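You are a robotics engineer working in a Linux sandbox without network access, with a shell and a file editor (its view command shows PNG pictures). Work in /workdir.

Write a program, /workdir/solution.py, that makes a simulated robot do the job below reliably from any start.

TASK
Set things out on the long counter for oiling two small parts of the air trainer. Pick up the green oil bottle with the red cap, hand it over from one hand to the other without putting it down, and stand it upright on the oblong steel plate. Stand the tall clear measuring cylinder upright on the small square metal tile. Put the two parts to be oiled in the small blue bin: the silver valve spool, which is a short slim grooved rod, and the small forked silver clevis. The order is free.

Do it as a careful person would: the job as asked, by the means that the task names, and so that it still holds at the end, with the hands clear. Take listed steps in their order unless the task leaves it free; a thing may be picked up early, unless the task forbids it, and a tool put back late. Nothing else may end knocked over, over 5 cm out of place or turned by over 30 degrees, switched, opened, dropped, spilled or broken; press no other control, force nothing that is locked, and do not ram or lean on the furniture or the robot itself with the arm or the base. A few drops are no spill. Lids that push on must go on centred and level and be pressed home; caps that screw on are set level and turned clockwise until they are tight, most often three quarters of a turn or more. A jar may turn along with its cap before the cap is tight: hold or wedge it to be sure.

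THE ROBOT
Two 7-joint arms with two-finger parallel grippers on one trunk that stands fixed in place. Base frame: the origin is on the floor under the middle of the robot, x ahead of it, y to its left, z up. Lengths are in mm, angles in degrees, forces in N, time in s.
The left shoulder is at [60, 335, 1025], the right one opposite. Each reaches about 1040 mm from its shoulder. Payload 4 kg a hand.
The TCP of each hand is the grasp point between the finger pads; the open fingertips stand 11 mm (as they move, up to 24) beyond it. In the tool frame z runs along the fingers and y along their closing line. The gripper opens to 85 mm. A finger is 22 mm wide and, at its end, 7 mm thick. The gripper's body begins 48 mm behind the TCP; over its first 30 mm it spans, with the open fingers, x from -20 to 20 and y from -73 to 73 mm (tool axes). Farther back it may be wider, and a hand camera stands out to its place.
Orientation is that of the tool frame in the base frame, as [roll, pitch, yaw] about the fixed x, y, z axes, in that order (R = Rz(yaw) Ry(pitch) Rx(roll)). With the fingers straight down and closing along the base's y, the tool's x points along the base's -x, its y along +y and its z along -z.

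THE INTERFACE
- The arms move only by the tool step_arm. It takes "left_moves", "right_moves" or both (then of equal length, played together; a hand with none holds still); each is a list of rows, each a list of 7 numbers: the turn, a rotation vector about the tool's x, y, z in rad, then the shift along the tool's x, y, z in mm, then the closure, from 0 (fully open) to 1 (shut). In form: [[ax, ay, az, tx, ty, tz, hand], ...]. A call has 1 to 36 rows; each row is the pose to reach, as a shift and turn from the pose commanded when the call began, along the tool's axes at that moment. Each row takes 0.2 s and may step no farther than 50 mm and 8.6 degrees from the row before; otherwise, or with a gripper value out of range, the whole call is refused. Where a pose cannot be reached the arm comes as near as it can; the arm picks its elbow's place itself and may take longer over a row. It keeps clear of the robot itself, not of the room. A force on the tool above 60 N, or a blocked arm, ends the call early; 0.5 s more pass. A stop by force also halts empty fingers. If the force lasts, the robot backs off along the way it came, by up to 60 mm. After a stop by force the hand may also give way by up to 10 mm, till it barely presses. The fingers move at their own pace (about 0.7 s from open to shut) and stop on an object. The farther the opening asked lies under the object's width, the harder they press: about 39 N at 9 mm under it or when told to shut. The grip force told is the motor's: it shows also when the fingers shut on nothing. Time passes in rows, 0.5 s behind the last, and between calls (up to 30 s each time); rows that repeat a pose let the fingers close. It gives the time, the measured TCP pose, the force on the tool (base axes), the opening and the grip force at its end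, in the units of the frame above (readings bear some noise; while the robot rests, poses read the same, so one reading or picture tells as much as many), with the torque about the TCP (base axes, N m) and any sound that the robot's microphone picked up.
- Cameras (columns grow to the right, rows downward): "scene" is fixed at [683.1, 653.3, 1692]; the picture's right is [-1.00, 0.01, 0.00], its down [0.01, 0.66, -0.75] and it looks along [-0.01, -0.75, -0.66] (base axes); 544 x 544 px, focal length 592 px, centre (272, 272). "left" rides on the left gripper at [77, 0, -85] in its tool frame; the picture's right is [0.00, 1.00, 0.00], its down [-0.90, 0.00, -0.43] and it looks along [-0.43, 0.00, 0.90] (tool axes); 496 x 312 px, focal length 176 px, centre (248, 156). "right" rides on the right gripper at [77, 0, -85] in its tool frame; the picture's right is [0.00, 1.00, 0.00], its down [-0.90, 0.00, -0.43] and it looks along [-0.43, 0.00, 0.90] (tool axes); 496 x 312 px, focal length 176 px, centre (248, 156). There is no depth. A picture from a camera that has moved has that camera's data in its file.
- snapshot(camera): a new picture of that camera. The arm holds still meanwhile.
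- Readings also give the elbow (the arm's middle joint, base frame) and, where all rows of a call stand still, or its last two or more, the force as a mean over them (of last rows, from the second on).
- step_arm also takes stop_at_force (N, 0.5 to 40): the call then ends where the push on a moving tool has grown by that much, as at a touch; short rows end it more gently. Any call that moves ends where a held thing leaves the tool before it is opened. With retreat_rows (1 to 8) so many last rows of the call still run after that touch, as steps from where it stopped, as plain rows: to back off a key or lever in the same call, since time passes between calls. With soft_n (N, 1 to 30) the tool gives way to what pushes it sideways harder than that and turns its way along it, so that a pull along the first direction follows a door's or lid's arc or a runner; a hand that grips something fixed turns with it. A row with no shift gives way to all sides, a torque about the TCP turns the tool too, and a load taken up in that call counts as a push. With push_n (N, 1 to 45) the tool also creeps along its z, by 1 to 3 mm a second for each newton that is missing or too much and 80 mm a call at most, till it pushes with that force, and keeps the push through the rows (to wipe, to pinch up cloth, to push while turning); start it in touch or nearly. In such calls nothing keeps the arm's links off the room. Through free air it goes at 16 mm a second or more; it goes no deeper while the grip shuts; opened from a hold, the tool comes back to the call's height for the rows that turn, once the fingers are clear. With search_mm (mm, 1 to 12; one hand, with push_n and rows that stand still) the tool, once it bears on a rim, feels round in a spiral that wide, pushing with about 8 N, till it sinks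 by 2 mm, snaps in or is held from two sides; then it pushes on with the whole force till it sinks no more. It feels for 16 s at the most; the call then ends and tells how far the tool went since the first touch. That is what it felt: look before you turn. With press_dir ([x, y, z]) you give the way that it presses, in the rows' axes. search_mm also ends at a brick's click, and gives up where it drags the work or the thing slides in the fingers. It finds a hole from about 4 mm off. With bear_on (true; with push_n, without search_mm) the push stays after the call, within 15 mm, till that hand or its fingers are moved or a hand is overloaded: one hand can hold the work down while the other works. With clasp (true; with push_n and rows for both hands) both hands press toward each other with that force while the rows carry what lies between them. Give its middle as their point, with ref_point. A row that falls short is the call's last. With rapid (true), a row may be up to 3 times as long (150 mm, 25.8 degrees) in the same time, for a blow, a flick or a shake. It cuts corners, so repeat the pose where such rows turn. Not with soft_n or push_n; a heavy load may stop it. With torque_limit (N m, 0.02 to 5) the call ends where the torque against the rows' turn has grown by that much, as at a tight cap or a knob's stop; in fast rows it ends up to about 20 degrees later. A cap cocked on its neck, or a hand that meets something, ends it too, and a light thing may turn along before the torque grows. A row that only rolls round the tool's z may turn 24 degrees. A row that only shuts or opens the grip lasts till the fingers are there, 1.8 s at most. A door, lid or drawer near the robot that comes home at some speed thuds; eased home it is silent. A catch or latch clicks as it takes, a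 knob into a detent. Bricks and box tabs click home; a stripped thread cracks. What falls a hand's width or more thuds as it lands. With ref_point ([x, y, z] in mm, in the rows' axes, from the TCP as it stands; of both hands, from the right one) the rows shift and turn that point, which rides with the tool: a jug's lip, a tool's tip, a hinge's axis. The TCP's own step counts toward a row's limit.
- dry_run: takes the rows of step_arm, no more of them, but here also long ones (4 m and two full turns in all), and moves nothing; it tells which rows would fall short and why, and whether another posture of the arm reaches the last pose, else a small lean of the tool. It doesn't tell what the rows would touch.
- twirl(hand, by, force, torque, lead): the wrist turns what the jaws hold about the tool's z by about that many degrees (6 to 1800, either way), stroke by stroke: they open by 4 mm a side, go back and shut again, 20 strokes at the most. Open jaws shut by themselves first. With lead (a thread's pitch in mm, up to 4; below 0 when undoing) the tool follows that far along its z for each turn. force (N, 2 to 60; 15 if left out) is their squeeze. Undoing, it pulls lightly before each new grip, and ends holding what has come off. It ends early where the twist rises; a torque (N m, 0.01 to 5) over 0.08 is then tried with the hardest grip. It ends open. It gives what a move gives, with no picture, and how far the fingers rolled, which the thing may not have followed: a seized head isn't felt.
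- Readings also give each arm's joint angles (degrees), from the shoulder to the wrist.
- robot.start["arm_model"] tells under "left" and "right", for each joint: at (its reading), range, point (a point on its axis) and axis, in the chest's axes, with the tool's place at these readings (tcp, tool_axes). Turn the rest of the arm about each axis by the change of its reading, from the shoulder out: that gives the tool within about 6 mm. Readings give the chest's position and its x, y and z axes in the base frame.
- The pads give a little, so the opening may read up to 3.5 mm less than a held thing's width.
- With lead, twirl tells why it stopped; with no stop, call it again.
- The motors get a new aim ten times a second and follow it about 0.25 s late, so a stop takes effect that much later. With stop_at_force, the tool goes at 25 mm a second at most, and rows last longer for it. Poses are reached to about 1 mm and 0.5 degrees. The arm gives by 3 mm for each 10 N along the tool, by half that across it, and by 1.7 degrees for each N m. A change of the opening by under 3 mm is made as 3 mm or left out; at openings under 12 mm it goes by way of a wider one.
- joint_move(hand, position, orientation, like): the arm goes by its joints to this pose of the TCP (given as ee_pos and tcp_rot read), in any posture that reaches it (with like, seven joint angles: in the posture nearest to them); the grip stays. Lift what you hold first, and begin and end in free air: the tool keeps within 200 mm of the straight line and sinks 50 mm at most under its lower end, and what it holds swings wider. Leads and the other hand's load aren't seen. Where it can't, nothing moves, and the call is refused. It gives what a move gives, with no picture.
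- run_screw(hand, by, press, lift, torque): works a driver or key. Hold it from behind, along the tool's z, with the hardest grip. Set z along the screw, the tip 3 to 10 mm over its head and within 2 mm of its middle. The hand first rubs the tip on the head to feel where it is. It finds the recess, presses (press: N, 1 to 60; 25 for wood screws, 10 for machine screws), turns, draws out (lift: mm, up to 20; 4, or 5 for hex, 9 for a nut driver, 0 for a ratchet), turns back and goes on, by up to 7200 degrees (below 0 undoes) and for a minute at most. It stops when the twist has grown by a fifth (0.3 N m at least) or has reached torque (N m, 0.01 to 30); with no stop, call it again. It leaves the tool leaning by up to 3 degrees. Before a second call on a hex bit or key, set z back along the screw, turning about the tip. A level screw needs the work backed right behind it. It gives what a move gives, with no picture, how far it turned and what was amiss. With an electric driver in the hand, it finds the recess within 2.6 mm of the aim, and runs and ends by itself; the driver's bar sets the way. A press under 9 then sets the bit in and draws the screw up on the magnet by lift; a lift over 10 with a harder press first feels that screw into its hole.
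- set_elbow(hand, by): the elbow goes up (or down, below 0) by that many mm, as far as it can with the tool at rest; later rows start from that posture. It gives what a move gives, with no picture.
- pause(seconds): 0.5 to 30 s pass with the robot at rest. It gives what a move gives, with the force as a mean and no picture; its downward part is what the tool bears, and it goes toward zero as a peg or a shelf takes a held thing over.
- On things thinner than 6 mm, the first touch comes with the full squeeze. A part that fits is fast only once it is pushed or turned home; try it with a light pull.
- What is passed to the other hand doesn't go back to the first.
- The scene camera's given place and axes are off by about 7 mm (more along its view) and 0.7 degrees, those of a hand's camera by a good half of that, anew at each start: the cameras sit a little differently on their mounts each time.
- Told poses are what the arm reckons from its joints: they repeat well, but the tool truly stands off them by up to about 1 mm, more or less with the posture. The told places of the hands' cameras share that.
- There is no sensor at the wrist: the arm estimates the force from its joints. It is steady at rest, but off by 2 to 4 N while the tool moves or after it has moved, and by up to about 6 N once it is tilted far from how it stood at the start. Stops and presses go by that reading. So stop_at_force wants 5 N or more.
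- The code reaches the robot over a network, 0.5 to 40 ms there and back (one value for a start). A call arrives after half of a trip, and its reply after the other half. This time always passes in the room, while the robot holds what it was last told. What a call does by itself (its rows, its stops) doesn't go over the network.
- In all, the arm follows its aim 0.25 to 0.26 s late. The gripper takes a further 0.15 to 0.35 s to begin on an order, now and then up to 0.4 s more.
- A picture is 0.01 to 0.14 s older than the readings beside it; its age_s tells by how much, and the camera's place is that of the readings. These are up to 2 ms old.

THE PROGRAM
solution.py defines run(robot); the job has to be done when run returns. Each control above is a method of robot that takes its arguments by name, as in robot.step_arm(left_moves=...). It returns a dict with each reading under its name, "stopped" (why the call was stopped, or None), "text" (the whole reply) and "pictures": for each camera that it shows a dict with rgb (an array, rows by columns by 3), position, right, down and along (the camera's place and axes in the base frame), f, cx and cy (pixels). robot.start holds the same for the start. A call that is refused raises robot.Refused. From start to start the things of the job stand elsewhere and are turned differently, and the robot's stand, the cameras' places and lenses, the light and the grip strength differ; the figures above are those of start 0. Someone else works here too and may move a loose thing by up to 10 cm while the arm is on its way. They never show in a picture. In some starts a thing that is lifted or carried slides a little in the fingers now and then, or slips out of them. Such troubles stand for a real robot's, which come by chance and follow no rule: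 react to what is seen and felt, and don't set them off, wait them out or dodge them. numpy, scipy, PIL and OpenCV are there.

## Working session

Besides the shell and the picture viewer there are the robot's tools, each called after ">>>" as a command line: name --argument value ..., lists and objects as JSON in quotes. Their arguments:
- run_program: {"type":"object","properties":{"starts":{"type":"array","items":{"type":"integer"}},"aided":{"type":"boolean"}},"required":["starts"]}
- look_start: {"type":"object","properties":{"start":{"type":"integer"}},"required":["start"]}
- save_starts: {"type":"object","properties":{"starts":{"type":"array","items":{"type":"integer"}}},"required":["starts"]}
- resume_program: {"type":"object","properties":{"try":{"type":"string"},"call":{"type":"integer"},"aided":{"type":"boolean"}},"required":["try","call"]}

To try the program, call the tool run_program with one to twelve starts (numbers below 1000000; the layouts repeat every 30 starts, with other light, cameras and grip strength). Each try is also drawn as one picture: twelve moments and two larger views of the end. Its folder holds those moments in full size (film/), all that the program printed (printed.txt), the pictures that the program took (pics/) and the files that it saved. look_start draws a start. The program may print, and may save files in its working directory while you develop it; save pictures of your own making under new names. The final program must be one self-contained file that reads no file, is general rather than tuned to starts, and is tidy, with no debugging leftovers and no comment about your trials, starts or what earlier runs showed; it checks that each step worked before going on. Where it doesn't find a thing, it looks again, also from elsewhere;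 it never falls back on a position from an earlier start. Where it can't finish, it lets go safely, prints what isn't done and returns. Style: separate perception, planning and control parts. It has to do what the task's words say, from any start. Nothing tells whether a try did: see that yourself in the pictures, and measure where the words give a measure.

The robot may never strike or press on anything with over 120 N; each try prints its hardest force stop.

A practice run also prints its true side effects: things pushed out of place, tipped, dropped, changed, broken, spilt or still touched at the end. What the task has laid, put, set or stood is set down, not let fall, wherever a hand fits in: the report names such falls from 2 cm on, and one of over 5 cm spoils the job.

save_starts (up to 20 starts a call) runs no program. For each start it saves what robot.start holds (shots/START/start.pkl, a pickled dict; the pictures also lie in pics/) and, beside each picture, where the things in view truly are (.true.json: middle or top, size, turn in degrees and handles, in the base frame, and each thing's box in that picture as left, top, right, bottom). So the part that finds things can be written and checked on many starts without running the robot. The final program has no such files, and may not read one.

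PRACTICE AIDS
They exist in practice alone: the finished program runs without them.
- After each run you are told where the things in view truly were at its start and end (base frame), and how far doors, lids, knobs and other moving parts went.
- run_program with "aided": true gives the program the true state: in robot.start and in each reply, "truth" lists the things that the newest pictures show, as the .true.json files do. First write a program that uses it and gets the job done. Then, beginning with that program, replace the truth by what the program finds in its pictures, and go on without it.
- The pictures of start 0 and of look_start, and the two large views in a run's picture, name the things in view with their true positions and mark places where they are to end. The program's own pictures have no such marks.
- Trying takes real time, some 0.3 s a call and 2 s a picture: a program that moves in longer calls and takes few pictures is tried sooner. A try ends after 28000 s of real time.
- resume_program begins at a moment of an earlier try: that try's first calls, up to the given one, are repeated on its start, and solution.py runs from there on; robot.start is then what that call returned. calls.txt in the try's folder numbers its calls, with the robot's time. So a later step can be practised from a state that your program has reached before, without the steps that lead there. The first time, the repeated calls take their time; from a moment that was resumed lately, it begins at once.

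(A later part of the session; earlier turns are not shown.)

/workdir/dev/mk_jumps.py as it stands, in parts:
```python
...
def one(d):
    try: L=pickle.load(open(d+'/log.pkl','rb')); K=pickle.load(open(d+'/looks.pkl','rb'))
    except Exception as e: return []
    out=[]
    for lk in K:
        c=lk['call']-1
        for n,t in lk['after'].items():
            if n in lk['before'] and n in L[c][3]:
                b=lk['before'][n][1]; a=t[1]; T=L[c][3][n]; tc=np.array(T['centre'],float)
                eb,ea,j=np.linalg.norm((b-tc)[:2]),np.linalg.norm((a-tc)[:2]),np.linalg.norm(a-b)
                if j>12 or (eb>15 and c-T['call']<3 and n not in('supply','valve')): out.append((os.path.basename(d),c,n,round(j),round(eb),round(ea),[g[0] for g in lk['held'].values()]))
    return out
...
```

View /workdir/dev/strip.png

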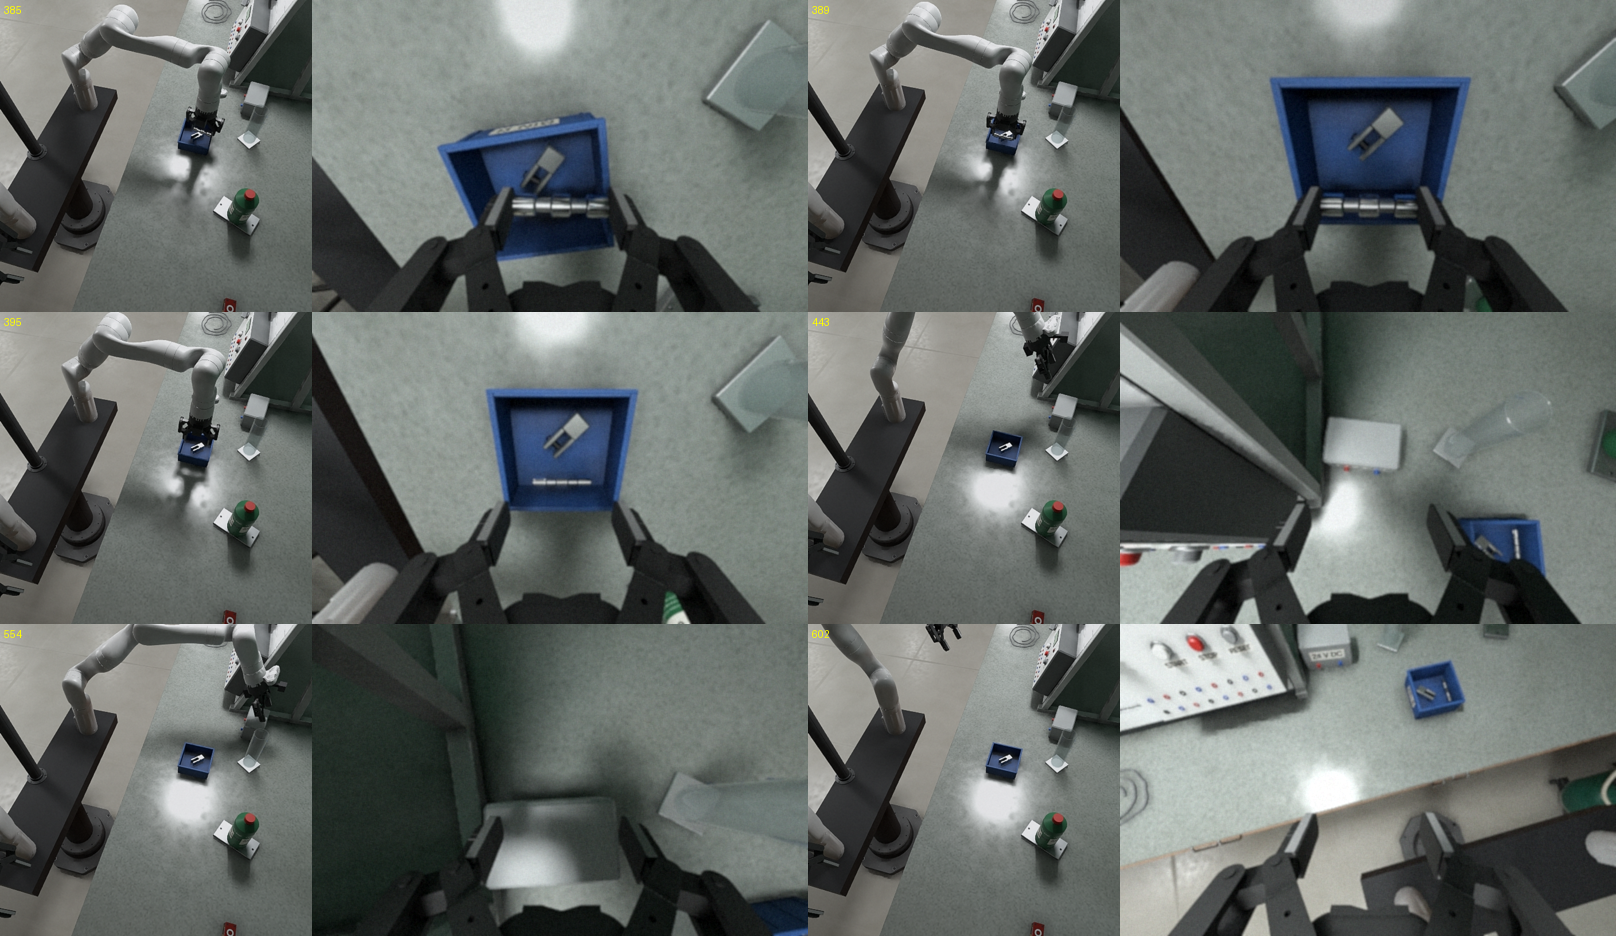

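View /workdir/dev/m1.png

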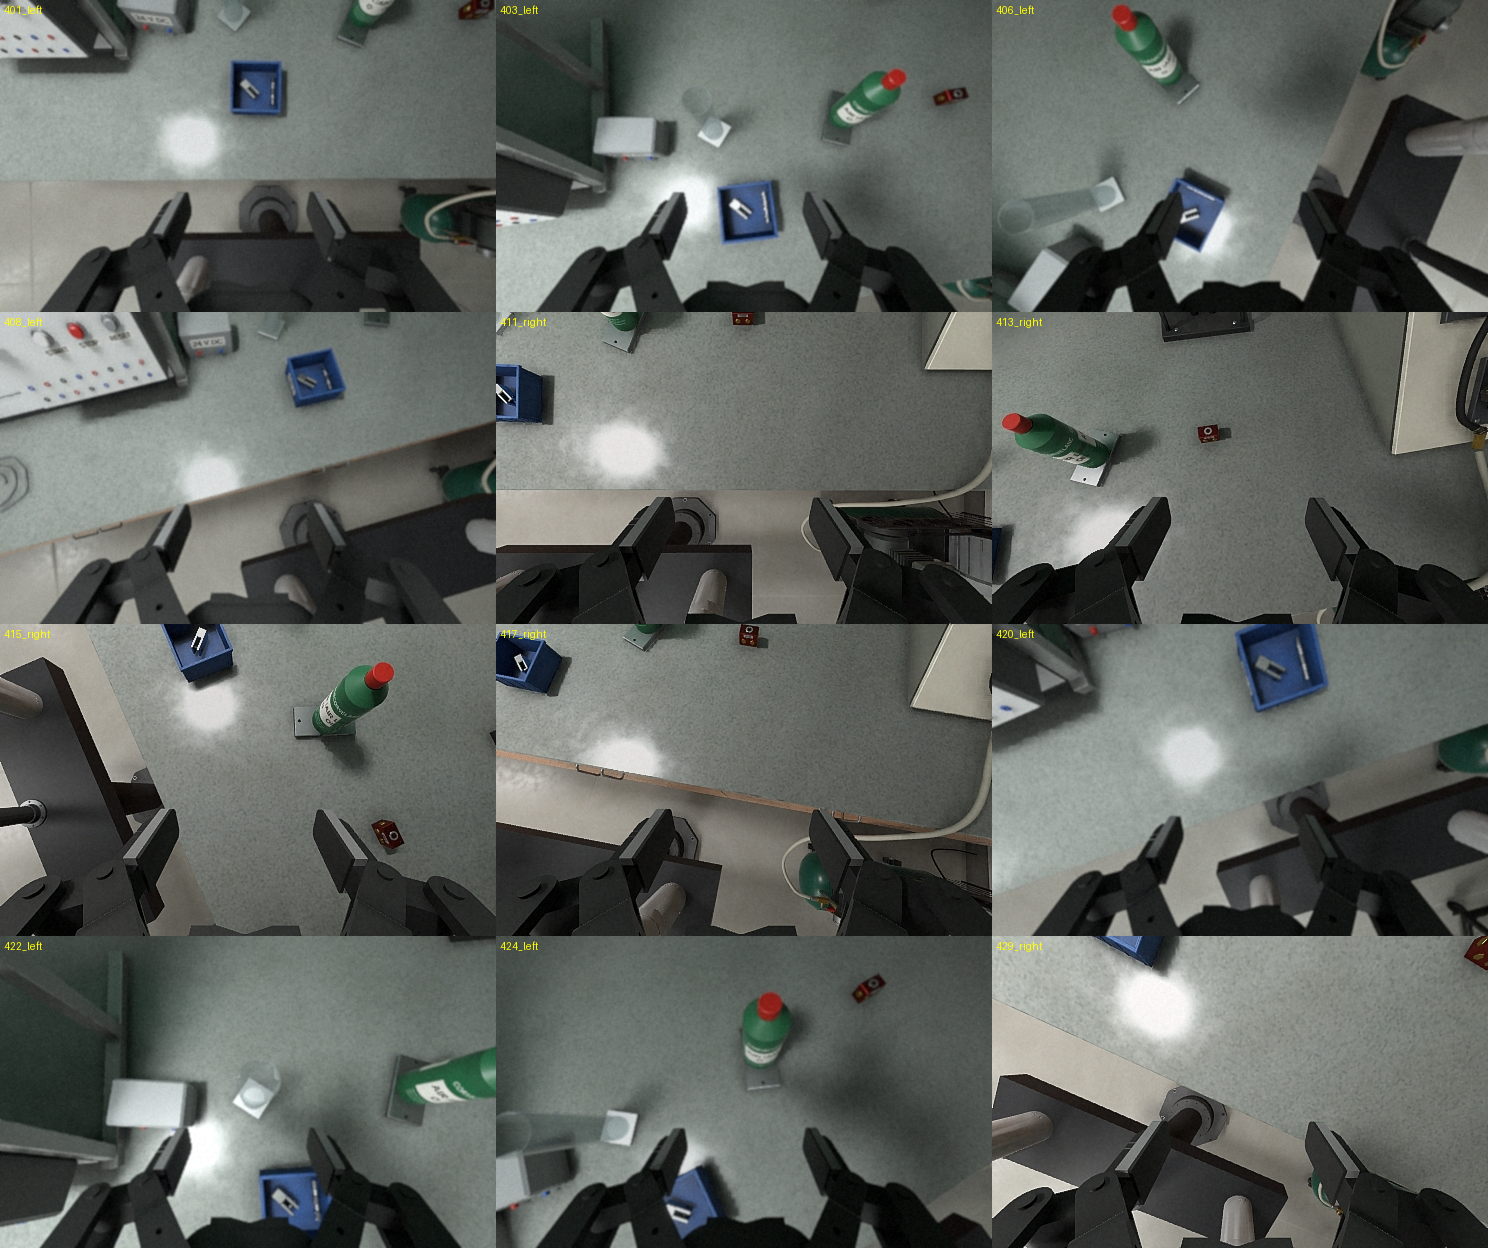

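```bash
cd /workdir/dev; cat parts/10_perception.py; cat parts/90_truth.py; cat build.py
```

```text
# --------------------------------------------------------------------------
# Perception: pictures and the cameras' true places
# --------------------------------------------------------------------------

CAMERAS = ("scene", *HANDS)
MOUNT_SPREAD = np.array([(7, 7, 12, 0.7, 0.7, 0.7)] + [(4, 4, 4, 0.4, 0.4, 0.4)] * 2)
OPPONENT_COLOURS = np.float32([(1, 1, 1), (1.5, 0, -1.5), (-0.75, 1.5, -0.75)]) / 3
MAP_STEP = 2.0
PATCH = 22


def blur(image, sigma):
    return cv2.GaussianBlur(image, (0, 0), sigma)


def inside(mask):
    """The pixels that lie well within a mask."""
    return cv2.erode(np.uint8(mask), np.ones((13, 13), np.uint8)) > 0


def sample(image, columns, rows):
    """The image's values at tables of pixels; zero outside it."""
    return cv2.remap(image, np.float32(columns), np.float32(rows), cv2.INTER_LINEAR)


class View:
    """A picture with its camera and the robot's balls at that time."""

    def __init__(self, camera, picture, balls):
        self.camera = camera
        self.rgb = np.float32(picture["rgb"])
        self.f = float(picture["f"])
        self.middle = np.float32([picture["cx"], picture["cy"]]) - 0.5
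        self.told = np.array(picture["position"]), np.array([picture[k] for k in ("right", "down", "along")]).T
        self.position, self.axes = self.told
        self.balls = balls
        self.edge_maps = {}

    def remount(self, error):
        """Corrects the told place by a shift and a turn in the camera's own axes."""
        position, axes = self.told
        self.position = position + axes @ error[:3]
        self.axes = axes @ Rotation.from_rotvec(np.radians(error[3:])).as_matrix()
        vars(self).pop("free", None)

    def pixels(self, x, y, z):
        """Columns and rows of points in the camera's axes; those behind it fall outside the picture."""
        scale = self.f / np.maximum(z, 1e-3)
        return np.clip(x * scale + self.middle[0], -5000, 5000), np.clip(y * scale + self.middle[1], -5000, 5000)

    def project(self, points):
        """Columns, rows and depths of points in the base frame."""
        x, y, z = np.moveaxis((points - self.position) @ self.axes, -1, 0)
        return *self.pixels(x, y, z), z

    def on_counter(self, columns, rows):
        rays = np.stack([columns - self.middle[0], rows - self.middle[1], 0 * rows + self.f], -1) @ self.axes.T
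        return self.position + rays * (COUNTER - self.position[2]) / rays[..., 2:]

    def cover(self, groups):
        """The pixels that lie within or just round the hull of any group of points."""
        mask = np.zeros(self.rgb.shape[:2], np.uint8)
        for points in groups:
            columns, rows, depth = self.project(points)
            if (depth > 2).sum() > 2:
                corners = np.int32(np.stack([columns, rows], -1)[depth > 2].round())
                cv2.fillConvexPoly(mask, cv2.convexHull(corners), 1)
        return cv2.dilate(mask, cv2.getStructuringElement(cv2.MORPH_ELLIPSE, (7, 7))) > 0

    def clear_of(self, balls):
        """The pixels that no ball covers."""
        rays = balls[:, :3] - self.position
        side = unit(np.cross(rays, self.axes[:, 0] + 1e-3))
        rings = level(np.arange(0, 360, 30))[:, :2] @ np.stack([side, np.cross(unit(rays), side)], 1)
        rings = balls[:, None, :3] + 1.05 * balls[:, None, 3:] * rings
        ahead = (self.project(rings)[2].min(1) > 2) & (length(rays) > 1.5 * balls[:, 3])
        return np.pad(~self.cover(rings[ahead])[2:-2, 2:-2], 2)

    @cached_property
    def free(self):
        """The pixels that the robot leaves free."""
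        return self.clear_of(self.balls)

    def up_to(self, vessel):
        """This view for an opaque vessel: what is behind it doesn't hide it; what is too near the lens is black."""
        view = copy(self)
        distances = length((self.balls[:, :3] - self.position)[:, :2]) - self.balls[:, 3]
        view.free = self.clear_of(self.balls[distances < length((vessel.centre - self.position)[:2]) + 10])
        if self.camera in HANDS:
            view.free &= inside(blur(self.rgb, 2).max(-1) > 8)
        return view

    def masked_like(self, other):
        """This view without the pixels that the robot covers in another of the same camera."""
        view = copy(self)
        view.free = self.free & other.free
        return view

    def without_outlines(self, things):
        """This view without the pixels along the outlines of things."""
        view = copy(self)
        for thing in things:
            hull = self.cover([outline_points(thing, self)])
            view.free = view.free & (inside(hull) | ~hull)
        return view

    @cached_property
    def grey(self):
        return np.log(self.rgb.mean(-1) + 8)

    @cached_property
    def tints(self):
        """For red, green and blue, how plainly each pixel has that colour."""
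        image = np.log(blur(self.rgb, 0.7) + 12)
        pale = self.free & (np.ptp(image, axis=-1) < 0.35)
        image -= np.median(image[pale], 0) if pale.any() else 0
        others = np.stack([np.roll(image, shift, -1) for shift in (1, 2)])
        lead = image - 0.75 * others.max(0) - 0.25 * others.min(0)
        return np.clip((lead - 0.1) / 0.15, 0, 1)

    def edges(self, scale):
        """Each pixel's edge as a vector of twice its angle, and how busy it is there from 0 to 1."""
        if scale not in self.edge_maps:
            image = np.log(self.rgb + 20) @ OPPONENT_COLOURS.T
            dy, dx = np.gradient(blur(image, 0.6 * scale) - blur(image, 3.5 * scale), axis=(0, 1))
            some = self.free[::3, ::3] | (self.free.mean() < 0.01)
            noise = np.median((dx * dx + dy * dy)[::3, ::3][some], 0)
            gain = 1 / (noise + 0.2 * noise[0] + 1e-8)
            energy, plus, cross = (dx * dx + dy * dy) @ gain, (dx * dx - dy * dy) @ gain, 2 * dx * dy @ gain
            usual = np.median(energy[::3, ::3][some]) + 1e-6
            around = 0.4 * energy + 0.8 * blur(energy, 1.5 * scale) + 1.5 * usual
            near = blur(energy, 0.8 * scale)
            self.edge_maps[scale] = np.dstack([plus / around, cross / around]), near / (near + 12 * usual)
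        return self.edge_maps[scale]


def grain_map(view, places):
    """The counter's fine grain at a grid of places, and where the view shows it."""
    *pixels, depth = view.project(places)
    grey = sample(view.grey, *pixels)
    shown = (sample(np.float32(view.free), *pixels) > 0.99) & (depth < 3.2 * view.f)
    grain = blur(grey, 0.9) - blur(grey, 3.0)
    usual = np.median(abs(grain[shown])) if shown.any() else 1.0
    return grain * shown * (blur(grain * grain, 2.0) < (4 * usual) ** 2), shown


def grain_matches(first, second, places, reach):
    """Pairs of places at which two maps show the same patch of grain."""
    both = cv2.blur(np.float32(first[1] & second[1]), (2 * PATCH, 2 * PATCH))
    padded, edge = np.pad(second[0], reach), PATCH + 2 * reach
    for i, j in product(*(range(PATCH + 4, count - PATCH, PATCH + 12) for count in both.shape)):
        if both[i, j] < 0.85:
            continue
        fits = cv2.matchTemplate(padded[i - PATCH:i + edge, j - PATCH:j + edge],
                                 first[0][i - PATCH:i + PATCH, j - PATCH:j + PATCH], cv2.TM_CCORR_NORMED)
        u, v = np.unravel_index(fits.argmax(), fits.shape)
        if fits[u, v] > 0.35 and 0 < min(u, v) and max(u, v) < 2 * reach:
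            lines = fits[u - 1:u + 2, v], fits[u, v - 1:v + 2]
            du, dv = ((c - a) / (4 * b - 2 * a - 2 * c + 1e-9) for a, b, c in lines)
            yield places[i, j], places[i, j] + MAP_STEP * np.array([u + du - reach, v + dv - reach, 0])


def calibrate(views):
    """The errors of the cameras' mounts that make all views agree about the counter's grain."""
    places = grid(*(np.arange(*span, MAP_STEP) for span in WORK_AREA), [COUNTER])[:, :, 0]

    def remount(scaled):
        errors = dict(zip(CAMERAS, scaled.reshape(-1, 6) * MOUNT_SPREAD))
        for view in views:
            view.remount(errors[view.camera])
        return errors

    def misfit(scaled):
        remount(scaled)
        return np.concatenate([scaled] + [(a.on_counter(*p) - b.on_counter(*q)).ravel() for a, p, b, q in pairs])

    scaled = np.zeros(MOUNT_SPREAD.size)
    for reach, tolerance in ((55, 15.0), (10, 3.0), (4, 1.0)):
        remount(scaled)
        pairs = []
        for (a, first), (b, second) in combinations([(view, grain_map(view, places)) for view in views], 2):
            found = np.array(list(grain_matches(first, second, places, reach)))
            if len(found):
                pairs.append((a, a.project(found[:, 0])[:2], b, b.project(found[:, 1])[:2]))
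        scaled = least_squares(misfit, scaled, loss="cauchy", f_scale=tolerance).x
    return remount(scaled)


# --------------------------------------------------------------------------
# Perception: the things' outlines
# --------------------------------------------------------------------------

HALO = 14.0
VESSEL_PLAY = 5.0


def halo_round(long, wide):
    """Points a little way off a rectangle."""
    ring = level(np.arange(0, 360, 22.5))
    return (ring / abs(ring).max(-1, keepdims=True) * (long / 2, wide / 2, 0) + HALO * ring).T


def square(half):
    corners = half * np.array([(1, 1), (-1, 1), (-1, -1), (1, -1)])
    return list(zip(corners, np.roll(corners, 1, 0)))


class Block:
    """The edges of a box that lies level, with more lines (from, to) on its top."""

    faces_the_eye = False

    def __init__(self, size, spacing, lines=()):
        half = np.array(size) / 2
        edges = [(np.array([*a, half[2]]), np.array([*b, half[2]]), UP, UP) for a, b in lines]
        for (i, j, k), s, t in product(((0, 1, 2), (1, 2, 0), (2, 0, 1)), (-1, 1), (-1, 1)):
            along, first, second = np.eye(3)[[i, j, k]] * np.array([[1], [s], [t]])
            if size[i] > 15:
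                edges.append((half * (first + second - along), half * (first + second + along), first, second))
        marks = []
        for a, b, first, second in edges:
            count = max(2, round(length(b - a) / spacing))
            marks += [(a + (b - a) * (n + 0.5) / count, (b - a) / count, first, second) for n in range(count)]
        self.points, self.steps, *self.faces = np.float32(marks).transpose(1, 2, 0)
        self.core = (grid(np.linspace(-0.7, 0.7, 4), (-0.6, 0.6), [0.6]).reshape(-1, 3) * half).T
        self.halo = halo_round(*np.maximum(size[:2], size[2]))

    def outline(self, eyes):
        """For eyes in the shape's axes: points on its edges, their steps along them, and which are seen."""
        first, second = (eyes @ face > (self.points * face).sum(0) for face in self.faces)
        return self.points, self.steps, first | second


class Round:
    """The edges of a turned shape: sides (height, radius, height, radius), rings (height, radius, facing).

    Its core are places (height, offset from the axis) that lie well within its outline.
    """

    faces_the_eye = True

    def __init__(self, height, spacing, sides, rings, core):
        marks = []
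        for (h0, r0, h1, r1), side in product(sides, (-1, 1)):
            count = max(2, round(np.hypot(h1 - h0, r1 - r0) / spacing))
            marks += [(h0 + (h1 - h0) * share - height / 2, r0 + (r1 - r0) * share,
                       (h1 - h0) / count, (r1 - r0) / count, side) for share in (np.arange(count) + 0.5) / count]
        self.sides = np.float32(marks).T
        marks = []
        for h, r, facing in rings:
            count = max(12, round(2 * np.pi * r / spacing))
            marks += [(h - height / 2, r, 2 * np.pi * (n + 0.5) / count, 2 * np.pi * r / count, facing)
                      for n in range(count)]
        self.rings = np.float32(marks).T
        self.core = np.array([(h - height / 2, offset, 0) for h, offset in core]).T
        self.halo = halo_round(height, 2 * rings[0][1])

    def outline(self, eyes):
        """For eyes in the shape's axes: points on its edges, their steps along them, and which are seen."""
        rise, distance = eyes[:, :1], eyes[:, 2:] + 1e-3
        h, r, dh, dr, side = self.sides
        c = np.clip((r + dr / dh * (rise - h)) / distance, -1, 1)
        s = side * np.sqrt(1 - c * c)
        sides = h, r * s, r * c, dh, dr * s, dr * c, abs(c) < 1
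        h, r, angle, step, facing = self.rings
        c, s = np.cos(angle), np.sin(angle)
        rings = h, r * s, r * c, 0 * h, step * c, -step * s, (distance * c > r) | (facing * (rise - h) > 0)
        marks = np.concatenate([np.stack(np.broadcast_arrays(*part), 1) for part in (sides, rings)], 2)
        return marks[:, :3], marks[:, 3:6], marks[:, 6] > 0


SHAPES = {
    "bottle": Round(170, 10, [(3, 34, 136, 34), (136, 34, 152, 15.5), (153, 14.3, 169, 14.3)],
                    [(2, 33.7, -1), (45, 34.4, 0), (92, 34.4, 0), (136, 34, 1), (153, 14.3, 0), (169.5, 13.4, 1)],
                    [*product((12, 30, 146, 163), (-9, 9)), *product((102, 118, 134), (-27, -12, 12, 27))]),
    "cylinder": Round(170, 7, [(3, 22.8, 170, 24.8)], [(1.5, 23, 1), (170.3, 24.7, 1)],
                      product(range(25, 150, 20), [0])),
    "spool": Round(70, 4, [(0, 8, 17, 8), (17, 4.5, 28, 4.5), (28, 8, 42, 8), (42, 4.5, 53, 4.5), (53, 8, 70, 8)],
                   [(0, 8, -1), (17, 8, 1), (28, 8, -1), (42, 8, 1), (53, 8, -1), (70, 8, 1)],
                   product(range(4, 70, 9), [0])),
    "clevis": Block((50, 20, 20), 5, [((-4, -5.5), (25, -5.5)), ((-4, 5.5), (25, 5.5)), ((-4, -5.5), (-4, 5.5))]),
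    "plate": Block((140, 70, 12), 12),
    "tile": Block((62, 62, 9), 6),
    "bin": Block((117, 117, 50), 16, square(BIN_INSIDE)),
    "supply": Block((122, 76, 75), 14),
    "valve": Block((52, 36, 36), 9),
}
CLEVIS_ON_END = Block((20, 20, 50), 5, [((-10, -5.5), (10, -5.5)), ((-10, 5.5), (10, 5.5))])
TINTS = {"valve": [0], "bottle": [0, 1], "bin": [2]}
PERIODS = {"bottle": 360, "cylinder": 360, "clevis": 360, "tile": 90, "bin": 90}


def shape_of(thing):
    return CLEVIS_ON_END if thing.on_end else SHAPES[thing.name]


def frames_of(shape, centres, axes, view):
    """A shape's axes (as columns) at each pose; a round one turns its z toward the camera."""
    across = unit(np.cross(view.position - centres if shape.faces_the_eye else UP, axes))
    return np.stack([axes, across, np.cross(axes, across)], -1)


def outline_points(thing, view):
    shape = shape_of(thing)
    frame = frames_of(shape, thing.centre, thing.axis, view)
    points = shape.outline(((view.position - thing.centre) @ frame)[None])[0]
    return thing.centre + (frame @ points.reshape(3, -1)).T


def hiding_points(thing, view):
    """Points round all that a thing may hide; a vessel comes so near a lens that a slight shift counts."""
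    shifts = (-VESSEL_PLAY, VESSEL_PLAY) if thing.name in PROFILES else (0,)
    return np.vstack([outline_points(thing, view) + shift * view.axes[:, 0] for shift in shifts])




# ---- development only: logs the calls and compares what the program believes with the truth
import pickle, sys, time, traceback
np.set_printoptions(precision=1, suppress=True, linewidth=200)
NAMES={'air tool oil can':'bottle','steel slide plate':'plate','measuring cylinder':'cylinder','polished metal tile':'tile','valve spool':'spool','rod clevis':'clevis','parts bin':'bin','power supply box':'supply','valve body':'valve'}
TRUTH={}
RESUME={}
LOG=[]
LOOKS=[]
class Proxy:
    def __init__(s,r): s.r=r; s.start={**RESUME.get('start',{}),**r.start}; s.Refused=r.Refused; s.note(r.start); LOG.append(('start',{},s.start,dict(TRUTH)))
    def note(s,rep):
        for t in rep.get('truth',[]):
            if t['name'] in NAMES and 'centre' in t: TRUTH[NAMES[t['name']]]={**t,'call':len(LOG)}
            if t['name']=='bin blue' and TRUTH.get('bin',{}).get('call')!=len(LOG): TRUTH['bin']={'centre':[t['top'][0],t['top'][1],t['top'][2]+22],'yaw':t['yaw'],'tilt':0,'call':len(LOG)}
    def __getattr__(s,n):
        def f(**k):
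            try: rep=getattr(s.r,n)(**k)
            except s.Refused as e:
                print('  after',len(LOG)-1,n,'REFUSED',str(e)[:90],np.array(k.get('position',0)),np.array(k.get('like',0))); raise
            s.note(rep)
            LOG.append((n,k,{a:b for a,b in rep.items() if a not in('truth',)},dict(TRUTH)))
            if rep['stopped'] and 'as much as' not in rep['stopped']: print('  call',len(LOG)-1,n,rep['stopped'][:90])
            return rep
        return f
def plain(t): return (t.name,np.array(t.centre),np.array(t.axis),t.on_end)
_look=Job.look; _transfer=Job.transfer; _find=World.find; SAID={}
def compare(job,things):
    for n,t in things.items():
        T=TRUTH.get(n)
        if T and len(LOG)-T['call']<=3:
            d=t.centre-np.array(T['centre'])
            if n not in BYSTANDERS and length(d)>6 and length(d-SAID.get(n,0))>3: print('  call',len(LOG)-1,'WRONG',n,d,'tilt',T['tilt']); SAID[n]=d
def look(s,*a):
    before={n:plain(t) for n,t in s.world.things.items()}; hb={h:(g.name,g.width,g.centre,g.axis,g.up) for h,g in s.body.held.items() if g}; old=dict(s.body.held)
    r=_look(s,*a)
    LOOKS.append(dict(call=len(LOG),before=before,held=hb,after={n:plain(t) for n,t in s.world.things.items()},held_after={h:(g.name,g.width,g.centre,g.axis,g.up) for h,g in s.body.held.items() if g},fits={},mounts=s.world.mounts))
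    for n,t in s.world.things.items():
        if n in before and length(t.centre-before[n][1])>9: print('  call',len(LOG)-1,'moved',n,t.centre-before[n][1])
    for h,g in s.body.held.items():
        if g and length(g.centre-old[h].centre)>5: print('  call',len(LOG)-1,'slid',g.name,'to %.0f'%g.height)
        if g and length(g.axis-old[h].axis)>.01: print('  call',len(LOG)-1,'LEANS',g.name,'pitch %.1f -> %.1f'%(old[h].upright_pitch,g.upright_pitch),'true tilt',TRUTH[g.name]['tilt'])
    compare(s,{**s.world.things,**{g.name:s.body.load(h) for h,g in s.body.held.items() if g and g.name in PROFILES}})
    return r
def transfer(s,c):
    print(len(LOG)-1,c.grip.name,c.hand[0],'%.0f'%c.score,'aside' if c.aside else ''); return _transfer(s,c)
def find(s,names,views,choosy):
    _find(s,names,views,choosy)
    for n in names:
        if n not in s.things: print('  NOT FOUND',n)
        elif n in TRUTH and length(s.things[n].centre-TRUTH[n]['centre'])>7: print('  find WRONG',n,s.things[n].centre-TRUTH[n]['centre'])
_release=Job.release
def release(s,hand,*a):
    n=s.body.held[hand].name
    if n in PROFILES and n in TRUTH: print('  call',len(LOG)-1,'release',n,'true tilt',TRUTH[n]['tilt'],'pitch %.0f'%s.body.pose(hand)[4])
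    return _release(s,hand,*a)
Job.release=release
Job.look=look; Job.transfer=transfer; World.find=find
_do=Job.do
def do(s):
    if RESUME:
        s.laid=set(RESUME['laid']); s.keeper=RESUME['keeper']; s.world.mounts={k:np.array(v) for k,v in RESUME['mounts'].items()}
        s.world.things={n:Thing(n,np.array(c),np.array(a)) for n,(c,a) in RESUME['things'].items()}; s.body.closure={h:1-s.body.opening(h)/85 for h in HANDS}
        exec(RESUME['code'],{**globals(),'s':s})
    try: _do(s)
    except Exception: traceback.print_exc(file=sys.stdout); raise
Job.do=do
_run=run
def run(robot):
    t=time.process_time()
    try: _run(Proxy(robot))
    finally: pickle.dump(LOG,open('log.pkl','wb')); pickle.dump(LOOKS,open('looks.pkl','wb')); print('calls',len(LOG),'looks',len(LOOKS),'cpu %.0f'%(time.process_time()-t))
import sys,glob
def source(extra=()):
    fs=sorted(glob.glob('/workdir/dev/parts/[0-8]*.py'))+['/workdir/dev/parts/'+e for e in extra]
    return ''.join(open(f).read() for f in fs).rstrip('\n')+'\n'
def module(extra=()):
    import types
    open('/workdir/dev/_sol.py','w').write(source(extra))
    import importlib,_sol; return importlib.reload(_sol)
if __name__=='__main__':
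    open('/workdir/solution.py','w').write(source(sys.argv[1:]))
```

```bash
cd /workdir/dev; export OMP_NUM_THREADS=1 OPENBLAS_NUM_THREADS=1; python3 build.py 90_truth.py; nproc; ls -d ../runs/*/log.pkl | wc -l; ls ../runs/*/looks.pkl | sed 's/.*runs\///; s/\/looks.pkl//' | tr '\n' ' '; df -h /workdir | tail -1
```

```text
1
217
007_start0 008_start1 008_start2 008_start3 008_start4 008_start5 008_start8 009_start1 009_start10 009_start11 009_start12 009_start13 009_start6 009_start7 009_start9 010_start6 011_start6 012_start14 012_start15 012_start16 012_start17 012_start18 012_start19 012_start6 016_start14 016_start15 016_start17 016_start19 016_start30 016_start31 016_start32 016_start33 017_start15 017_start19 017_start34 017_start35 017_start36 017_start37 019_start37 019_start38 019_start39 019_start40 019_start41 019_start42 019_start43 019_start44 020_start41 020_start45 020_start46 020_start47 020_start48 020_start49 020_start60 020_start61 020_start62 020_start63 021_start64 021_start65 021_start66 021_start67 021_start68 021_start69 021_start70 021_start71 021_start72 021_start73 022_start65 022_start68 022_start72 022_start74 022_start75 022_start76 022_start77 022_start78 022_start79 022_start90 023_start79 023_start91 023_start92 023_start93 023_start94 023_start95 023_start96 023_start97 023_start98 023_start99 024_start79 025_start100 025_start101 025_start102 025_start103 025_start104 025_start105 025_start106 025_start107 025_start108 025_start109 026_start100 027_start110 027_start111 027_start112 027_start113 027_start114 027_start115 027_start116 027_start117 027_start118 027_start119 028_start115 028_start140 028_start141 028_start142 028_start143 028_start144 028_start145 028_start146 028_start147 028_start148 028_start149 029_start120 029_start121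 029_start122 029_start123 029_start124 029_start125 029_start126 029_start127 029_start128 029_start129 029_start130 029_start131 030_start132 030_start133 030_start134 030_start135 030_start136 030_start137 030_start138 030_start139 030_start172 030_start174 030_start176 030_start178 033_start219 035_start228 038_start228 039_start228 046_start101 046_start105 046_start146 046_start241 047_start241 048_start241 049_start241 050_start241 051_start240 051_start242 051_start243 051_start245 051_start248 051_start249 053_start253 053_start257 054_start101 054_start115 054_start146 054_start241 054_start257 055_start257 056_start600 056_start601 056_start602 056_start603 056_start604 056_start605 056_start606 056_start607 056_start608 056_start609 056_start610 056_start611 057_start602 057_start612 057_start613 057_start614 057_start615 057_start616 057_start617 057_start618 057_start619 057_start620 057_start621 057_start622 059_start623 059_start624 059_start625 059_start626 059_start627 059_start628 059_start629 059_start630 059_start631 059_start632 059_start633 059_start634 /dev/vda        252G   50G   32G  62% /
```

>>> run_program --starts '[275]' --aided true

```text
start 275: the program ran to its end; ended at 317 s after 298 calls; force stops 0; side effects: none; picture: runs/061_start275/film.png
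truly, at the start (base frame, mm): air tool oil can middle [481.0, -211.0, 985.0], turned 128.0 degrees; steel slide plate middle [821.0, -142.0, 906.0], turned -23.0 degrees; measuring cylinder middle [640.0, -366.0, 985.0], turned 56.0 degrees; polished metal tile middle [832.0, 184.0, 904.0], turned -128.0 degrees; valve spool middle [832.0, 370.0, 983.0], turned -90.0 degrees; bin blue top [620.0, 130.0, 903.0], turned 175.0 degrees; rod clevis middle [463.0, 76.0, 910.0], turned -169.0 degrees; parts bin middle [620.0, 130.0, 925.0], turned 175.0 degrees
truly, at the end (base frame, mm): air tool oil can middle [819.0, -144.0, 997.0], turned 16.0 degrees; steel slide plate middle [821.0, -142.0, 906.0], turned -23.0 degrees; measuring cylinder middle [830.0, 184.0, 994.0], turned 73.0 degrees; polished metal tile middle [832.0, 184.0, 904.0], turned -128.0 degrees; valve spool middle [622.0, 147.0, 911.0], turned -5.0 degrees; bin blue top [620.0, 130.0, 903.0], turned 175.0 degrees; rod clevis middle [621.0, 127.0, 913.0], turned 175.0 degrees; counter reset button middle [703.0, 520.0, 1108.0], slid to -0.0 (shut 0.0, open 5.0); relay box stop button middle [703.0, 575.0, 1108.0], slid to -0.0 (shut 0.0, open 5.0); relay box start button middle [703.0, 630.0, 1108.0], slid to -0.0 (shut 0.0, open 5.0)
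truly, parts that move: counter reset button slides from 0 (shut) to 5 (open) mm: -0 at the start, -0 to -0 on the way, -0 at the end; relay box stop button slides from 0 (shut) to 5 (open) mm: -0 at the start, -0 to -0 on the way, -0 at the end; relay box start button slides from 0 (shut) to 5 (open) mm: -0 at the start, -0 to -0 on the way, -0 at the end; relay box power switch turns from 0 (shut) to 90 (open) degrees: 0 at the start, 0 to 0 on the way, 0 at the end
17 bottle l 18 
  call 103 release bottle true tilt 0 pitch 17
108 cylinder l 36 
  call 169 release cylinder true tilt 0 pitch 32
174 clevis l 22 
240 spool l 2 
calls 299 looks 62 cpu 90
```

```bash
cd /workdir/dev; cp final_v7.py ../solution.py
```

```text
(no output)
```

```bash
cd /workdir/dev; sed -n '/^class Arm/,/^class Space/p' parts/20_planning.py | head -150; sed -n '/^class Thing/,/^def support_of/p' parts/*.py | head -120; grep -n "def support_of" -A14 parts/*.py;  grep -n "def in_place" -A14 parts/*.py; cat ../runs/060_start275/pics/396_left.json
```

```text
class Arm:
    """Kinematics of one arm, with its elbow kept up."""

    def __init__(self, model, chest):
        self.at = np.array(model["at"])
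        self.limits = np.array(model["range"])
        self.points = np.array(model["point"]) + chest
        self.axes = unit(np.array(model["axis"]))
        self.tcp = np.array(model["tcp"]) + chest
        self.tool = np.array(model["tool_axes"]).T
        tcp, self.stretched_tool, points, axes = self.forward(np.zeros(7))
        self.signs = np.sign(axes[:, 1] + axes[:, 2])
        self.shoulder = np.array([*points[0, :2], points[1, 2]])
        self.upper, self.fore, self.hand = np.diff([*points[[1, 3, 5], 2], tcp[2]])

    def forward(self, joints):
        """The tool's position and axes, and each joint's point and axis."""
        turn, shift = np.eye(3), np.zeros(joints.shape[:-1] + (3,))
        points, axes = [], []
        for i, (point, axis) in enumerate(zip(self.points, self.axes)):
            points.append(turn @ point + shift)
            axes.append(np.broadcast_to(turn @ axis, shift.shape))
            turn = turn @ turn_about(axis, joints[..., i] - self.at[i])
            shift = points[-1] - turn @ point
        return turn @ self.tcp + shift, turn @ self.tool, np.stack(points, -2), np.stack(axes, -2)

    def inverse(self, pose, flip=False):
        """Joint angles for poses (NaN out of reach). The wrist rather bends up for a low pitch, unless flipped."""
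        axes = tool_axes(pose[..., 3], pose[..., 4])
        wrist = pose[..., :3] - self.hand * axes[..., 2] - self.shoulder
        cosine = (length(wrist) ** 2 - self.upper ** 2 - self.fore ** 2) / (2 * self.upper * self.fore)
        elbow = np.arccos(np.where(abs(cosine) < 1, cosine, np.nan))
        lean = np.arctan2(length(wrist[..., :2]), wrist[..., 2]) - np.arctan2(
            self.fore * np.sin(elbow), self.upper + self.fore * np.cos(elbow))
        pan, lean, elbow = heading_of(wrist), np.degrees(lean), np.degrees(elbow)
        m = turn_about((0, 1, 0), -lean - elbow) @ turn_about(UP, -pan) @ axes @ self.stretched_tool.T
        bias = np.clip((38 - pose[..., 4]) / 10, -0.7, 0.7) * length(m[..., :2, 2])
        s = np.where((m[..., 0, 2] < bias) != flip, -1.0, 1.0)
        twist, bend, roll = np.degrees([np.arctan2(s * m[..., 1, 2], s * m[..., 0, 2]),
                                        s * np.arccos(np.clip(m[..., 2, 2], -1, 1)),
                                        np.arctan2(s * m[..., 2, 1], -s * m[..., 2, 0])])
        return np.stack([pan, lean, 0 * pan, elbow, twist, bend, roll], -1) * self.signs

    def slack(self, joints):
        """Degrees left to each joint's end, a stretched elbow counting as one."""
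        slack = np.minimum(joints - self.limits[:, 0], self.limits[:, 1] - joints)
        slack[..., 3] = np.minimum(slack[..., 3], joints[..., 3] - 12)
        return np.nan_to_num(slack, nan=-1.0)

    def follow(self, joints, poses):
        """The postures that step_arm runs through along rows of poses: it turns the joints least."""
        track = []
        joints = np.broadcast_to(joints, (len(poses), 7))
        for pose in poses.transpose(1, 0, 2):
            for _ in range(2):
                position, axes, points, hinges = self.forward(joints)
                turn = np.cross(axes, tool_axes(pose[:, 3], pose[:, 4]), axis=1).sum(-1) / 2
                error = np.hstack([(pose[:, :3] - position) / 300, turn])
                rates = np.concatenate([np.cross(hinges, position[:, None] - points) / 300, hinges], -1)
                pull = np.linalg.solve(rates.transpose(0, 2, 1) @ rates + 1e-4 * np.eye(6), error[..., None])
                joints = joints + np.clip(np.degrees(rates @ pull)[..., 0], -20, 20)
            track.append(joints)
        return np.stack(track, 1)

    def moment(self, joints, weight):
        """The moment (N m) of the arm and its load about the shoulder."""
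        position, _, points, _ = self.forward(joints)
        elbow, wrist, tcp = (length((p - self.shoulder)[..., :2]) / 1000
                             for p in (points[..., 3, :], points[..., 5, :], position))
        return ARM_WEIGHTS[0] * elbow + ARM_WEIGHTS[1] * wrist + (ARM_WEIGHTS[2] + weight) * tcp

    def balls(self, joints, opening, load=None):
        """Balls round the arm, and round the pads with their load, in the base frame."""
        position, axes, points, _ = self.forward(joints)
        links = [points[..., a, :] + share * (points[..., b, :] - points[..., a, :])
                 for a, b, count in ((0, 1, 2), (1, 3, 7), (3, 5, 6))
                 for share in np.arange(count) / count]
        links = np.stack(links, -2)
        links = np.concatenate([links, np.full(links.shape[:-1] + (1,), 62.0)], -1)
        ends = pad_balls(opening) if load is None else np.vstack([pad_balls(opening), load.balls])
        return (np.concatenate([links, carried(hand_balls(opening), position, axes)], -2),
                carried(ends, position, axes))


# --------------------------------------------------------------------------
# Planning: free space and paths
# --------------------------------------------------------------------------

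TRAVEL_MARGIN = 18.0
HAUL_MARGIN = 12.0
CLOSE_MARGIN = 7.0
OVER_RIM = 2.0  # a part skims the bin's rim, so that it can't fall far into the bin
LEAST_MARGIN = 2.5
AMPLE_MARGIN = 35.0
LEAST_SLACK = 5.0
EASY_MOMENT = 31.0
MOST_MOMENT = 34.0
PATH_TRIES = 1500
HALT_BEFORE = 120.0
CARRY_STEP = 12.0
DETOURS = (0, -40, 40, -85, 85, -145, 145, -220, 220)
SAFE_FROM_EDGE = WORK_AREA[0][0] + 120
FURNITURE = [(-10, 0, 0, 0, 0, 60, 0, 2000), (1100, -1330, 0, 500, 500, 0, 0, 2000)]  # the trunk, the counter's end
UNSEEN_THINGS = (900, 0, 0, 520, 1000, 0, 0, COUNTER + 182)

Leg = namedtuple("Leg", "position axes joints bound_for")


def prisms_of(thing):
    """Upright prisms (x, y, yaw, half length, half width, rounding, foot, top) round a thing."""
    (x, y), (a, b) = thing.centre[:2], thing.size[:2] / 2
    if thing.name == "bottle" and thing.standing:
        return [(x, y, 0, 0, 0, r, thing.foot, thing.foot + h) for r, h in ((a, 141), (25, 149), (15, 170))]
    if thing.standing:
        return [(x, y, 0, 0, 0, a, thing.foot, thing.top)]
    if thing.name == "bin":
        wall = (a - BIN_INSIDE) / 2
        return [(*(thing.centre + (a - wall) * level(yaw))[:2], yaw, wall, a, 0, thing.foot, thing.top)
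                for yaw in thing.yaw + np.arange(0, 360, 90)]
    return [(x, y, thing.yaw, a, b, 0, thing.foot, thing.top)]


def prism_gap(balls, prism):
    x, y, yaw, a, b, rounding, foot, top = prism
    c, s, _ = level(yaw)
    dx, dy = balls[..., 0] - x, balls[..., 1] - y
    u, v = abs(c * dx + s * dy) - a, abs(c * dy - s * dx) - b
    side = np.hypot(np.maximum(u, 0), np.maximum(v, 0)) + np.minimum(np.maximum(u, v), 0) - rounding
    over = np.maximum(balls[..., 2] - top, foot - balls[..., 2])
    gap = np.hypot(np.maximum(side, 0), np.maximum(over, 0)) + np.minimum(np.maximum(side, over), 0)
    return (gap - balls[..., 3]).min(-1)


def prisms_gap(balls, prisms):
    return np.min([prism_gap(balls, prism) for prism in prisms], 0)


def ball_gap(these, those):
    a, b = these[..., :3], those[..., :3]
    squares = (a ** 2).sum(-1)[..., :, None] + (b ** 2).sum(-1)[..., None, :] - 2 * a @ np.swapaxes(b, -1, -2)
    return (np.sqrt(np.maximum(squares, 0)) - these[..., :, None, 3] - those[..., None, :, 3]).min((-1, -2))


def between(start, goal, step, turn=4.0):
    """Poses at even steps of at most so many mm and degrees, up to the goal."""
    count = max(1, int(np.ceil(max(length((goal - start)[:3]) / step, length((goal - start)[3:]) / turn))))
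    return np.linspace(start, goal, count + 1)[1:]


class Space:
class Thing:
    """A thing by its middle and its long axis.

    A vessel's axis points to its top; that of a part that stands on end lies across it.
    """

    name: str
    centre: np.ndarray
    axis: np.ndarray
    on_end: bool = False

    @property
    def yaw(self):
        return heading_of(self.axis)

    @property
    def standing(self):
        return self.name in PROFILES and self.axis[2] > 0.7

    @property
    def lying(self):
        return self.name in PROFILES and not self.standing

    @property
    def size(self):
        size = np.array(SIZES[self.name], float)
        return size[::-1] if self.lying or self.on_end else size

    @property
    def foot(self):
        return self.centre[2] - self.size[2] / 2

    @property
    def top(self):
        return self.centre[2] + self.size[2] / 2

    @property
    def seat(self):
        """The height at which other things rest on it or in it."""
        return self.foot + BIN_FLOOR if self.name == "bin" else self.top

    def gap_to(self, places):
        """How far places lie outside its outline, seen from above."""
        offsets = (places - self.centre) @ turn_about(UP, self.yaw)
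        if self.standing:
            return length(offsets[..., :2]) - self.size[0] / 2
        outside = abs(offsets[..., :2]) - self.size[:2] / 2
        return length(np.maximum(outside, 0)) + np.minimum(outside.max(-1), 0)


def upright(name, place, surface):
    """A vessel standing at a place on a surface of the given height."""
    return Thing(name, np.array([place[0], place[1], surface + SIZES[name][2] / 2]), UP)


def come_to_rest(thing, surface):
    """A thing as it rests on a surface once it is let go."""
    axis = UP if thing.name in PROFILES else level(thing.yaw)
    return replace(upright(thing.name, thing.centre, surface), axis=axis)


def support_of(thing, things):
parts/00_head.py:172:def support_of(thing, things):
parts/00_head.py-173-    for name in SUPPORTS.get(thing.name, ()):
parts/00_head.py-174-        if name in things and things[name].gap_to(thing.centre) < 0 and abs(things[name].seat - thing.foot) < 5:
parts/00_head.py-175-            return name
parts/00_head.py-176-    return "counter"
parts/00_head.py-177-
parts/00_head.py-178-
parts/00_head.py-179-def trainer_side(things):
parts/00_head.py-180-    """The trainer stands to the left of the supply box."""
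parts/00_head.py-181-    return things["supply"].centre[1] + TRAINER_GAP if "supply" in things else 300.0
parts/00_head.py-182-
parts/00_head.py-183-
parts/20_planning.py:574:def in_place(name, things, slack=1.0):
parts/20_planning.py-575-    """Whether a thing is seen to rest well on or in its goal."""
parts/20_planning.py-576-    thing, goal = things.get(name), things.get(GOALS[name])
parts/20_planning.py-577-    if thing is None or goal is None:
parts/20_planning.py-578-        return False
parts/20_planning.py-579-    offset = abs((thing.centre - goal.centre) @ turn_about(UP, goal.yaw))[:2]
parts/20_planning.py-580-    if name in PARTS:
parts/20_planning.py-581-        return offset.max() < BIN_INSIDE and thing.centre[2] < goal.top
parts/20_planning.py-582-    allowed = 10 * slack + np.array([PLATE_LEEWAY * (name == "bottle"), 0])
parts/20_planning.py-583-    return thing.standing and support_of(thing, things) == goal.name and (offset < allowed).all()
parts/20_planning.py-584-
parts/20_planning.py-585-
parts/20_planning.py-586-@dataclass
parts/20_planning.py-587-class Planner:
parts/20_planning.py-588-    """Chooses hands, grips and poses. Once the bottle is handed over, only its keeper takes it."""
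{"position": [628.6, 185.7, 1094.9], "right": [0.9998, -0.0199, 0.0023], "down": [-0.019, -0.903, 0.4292], "along": [-0.0064, -0.4291, -0.9032], "f": 176.0, "cx": 248.0, "cy": 156.0, "age_s": 0.129}
```

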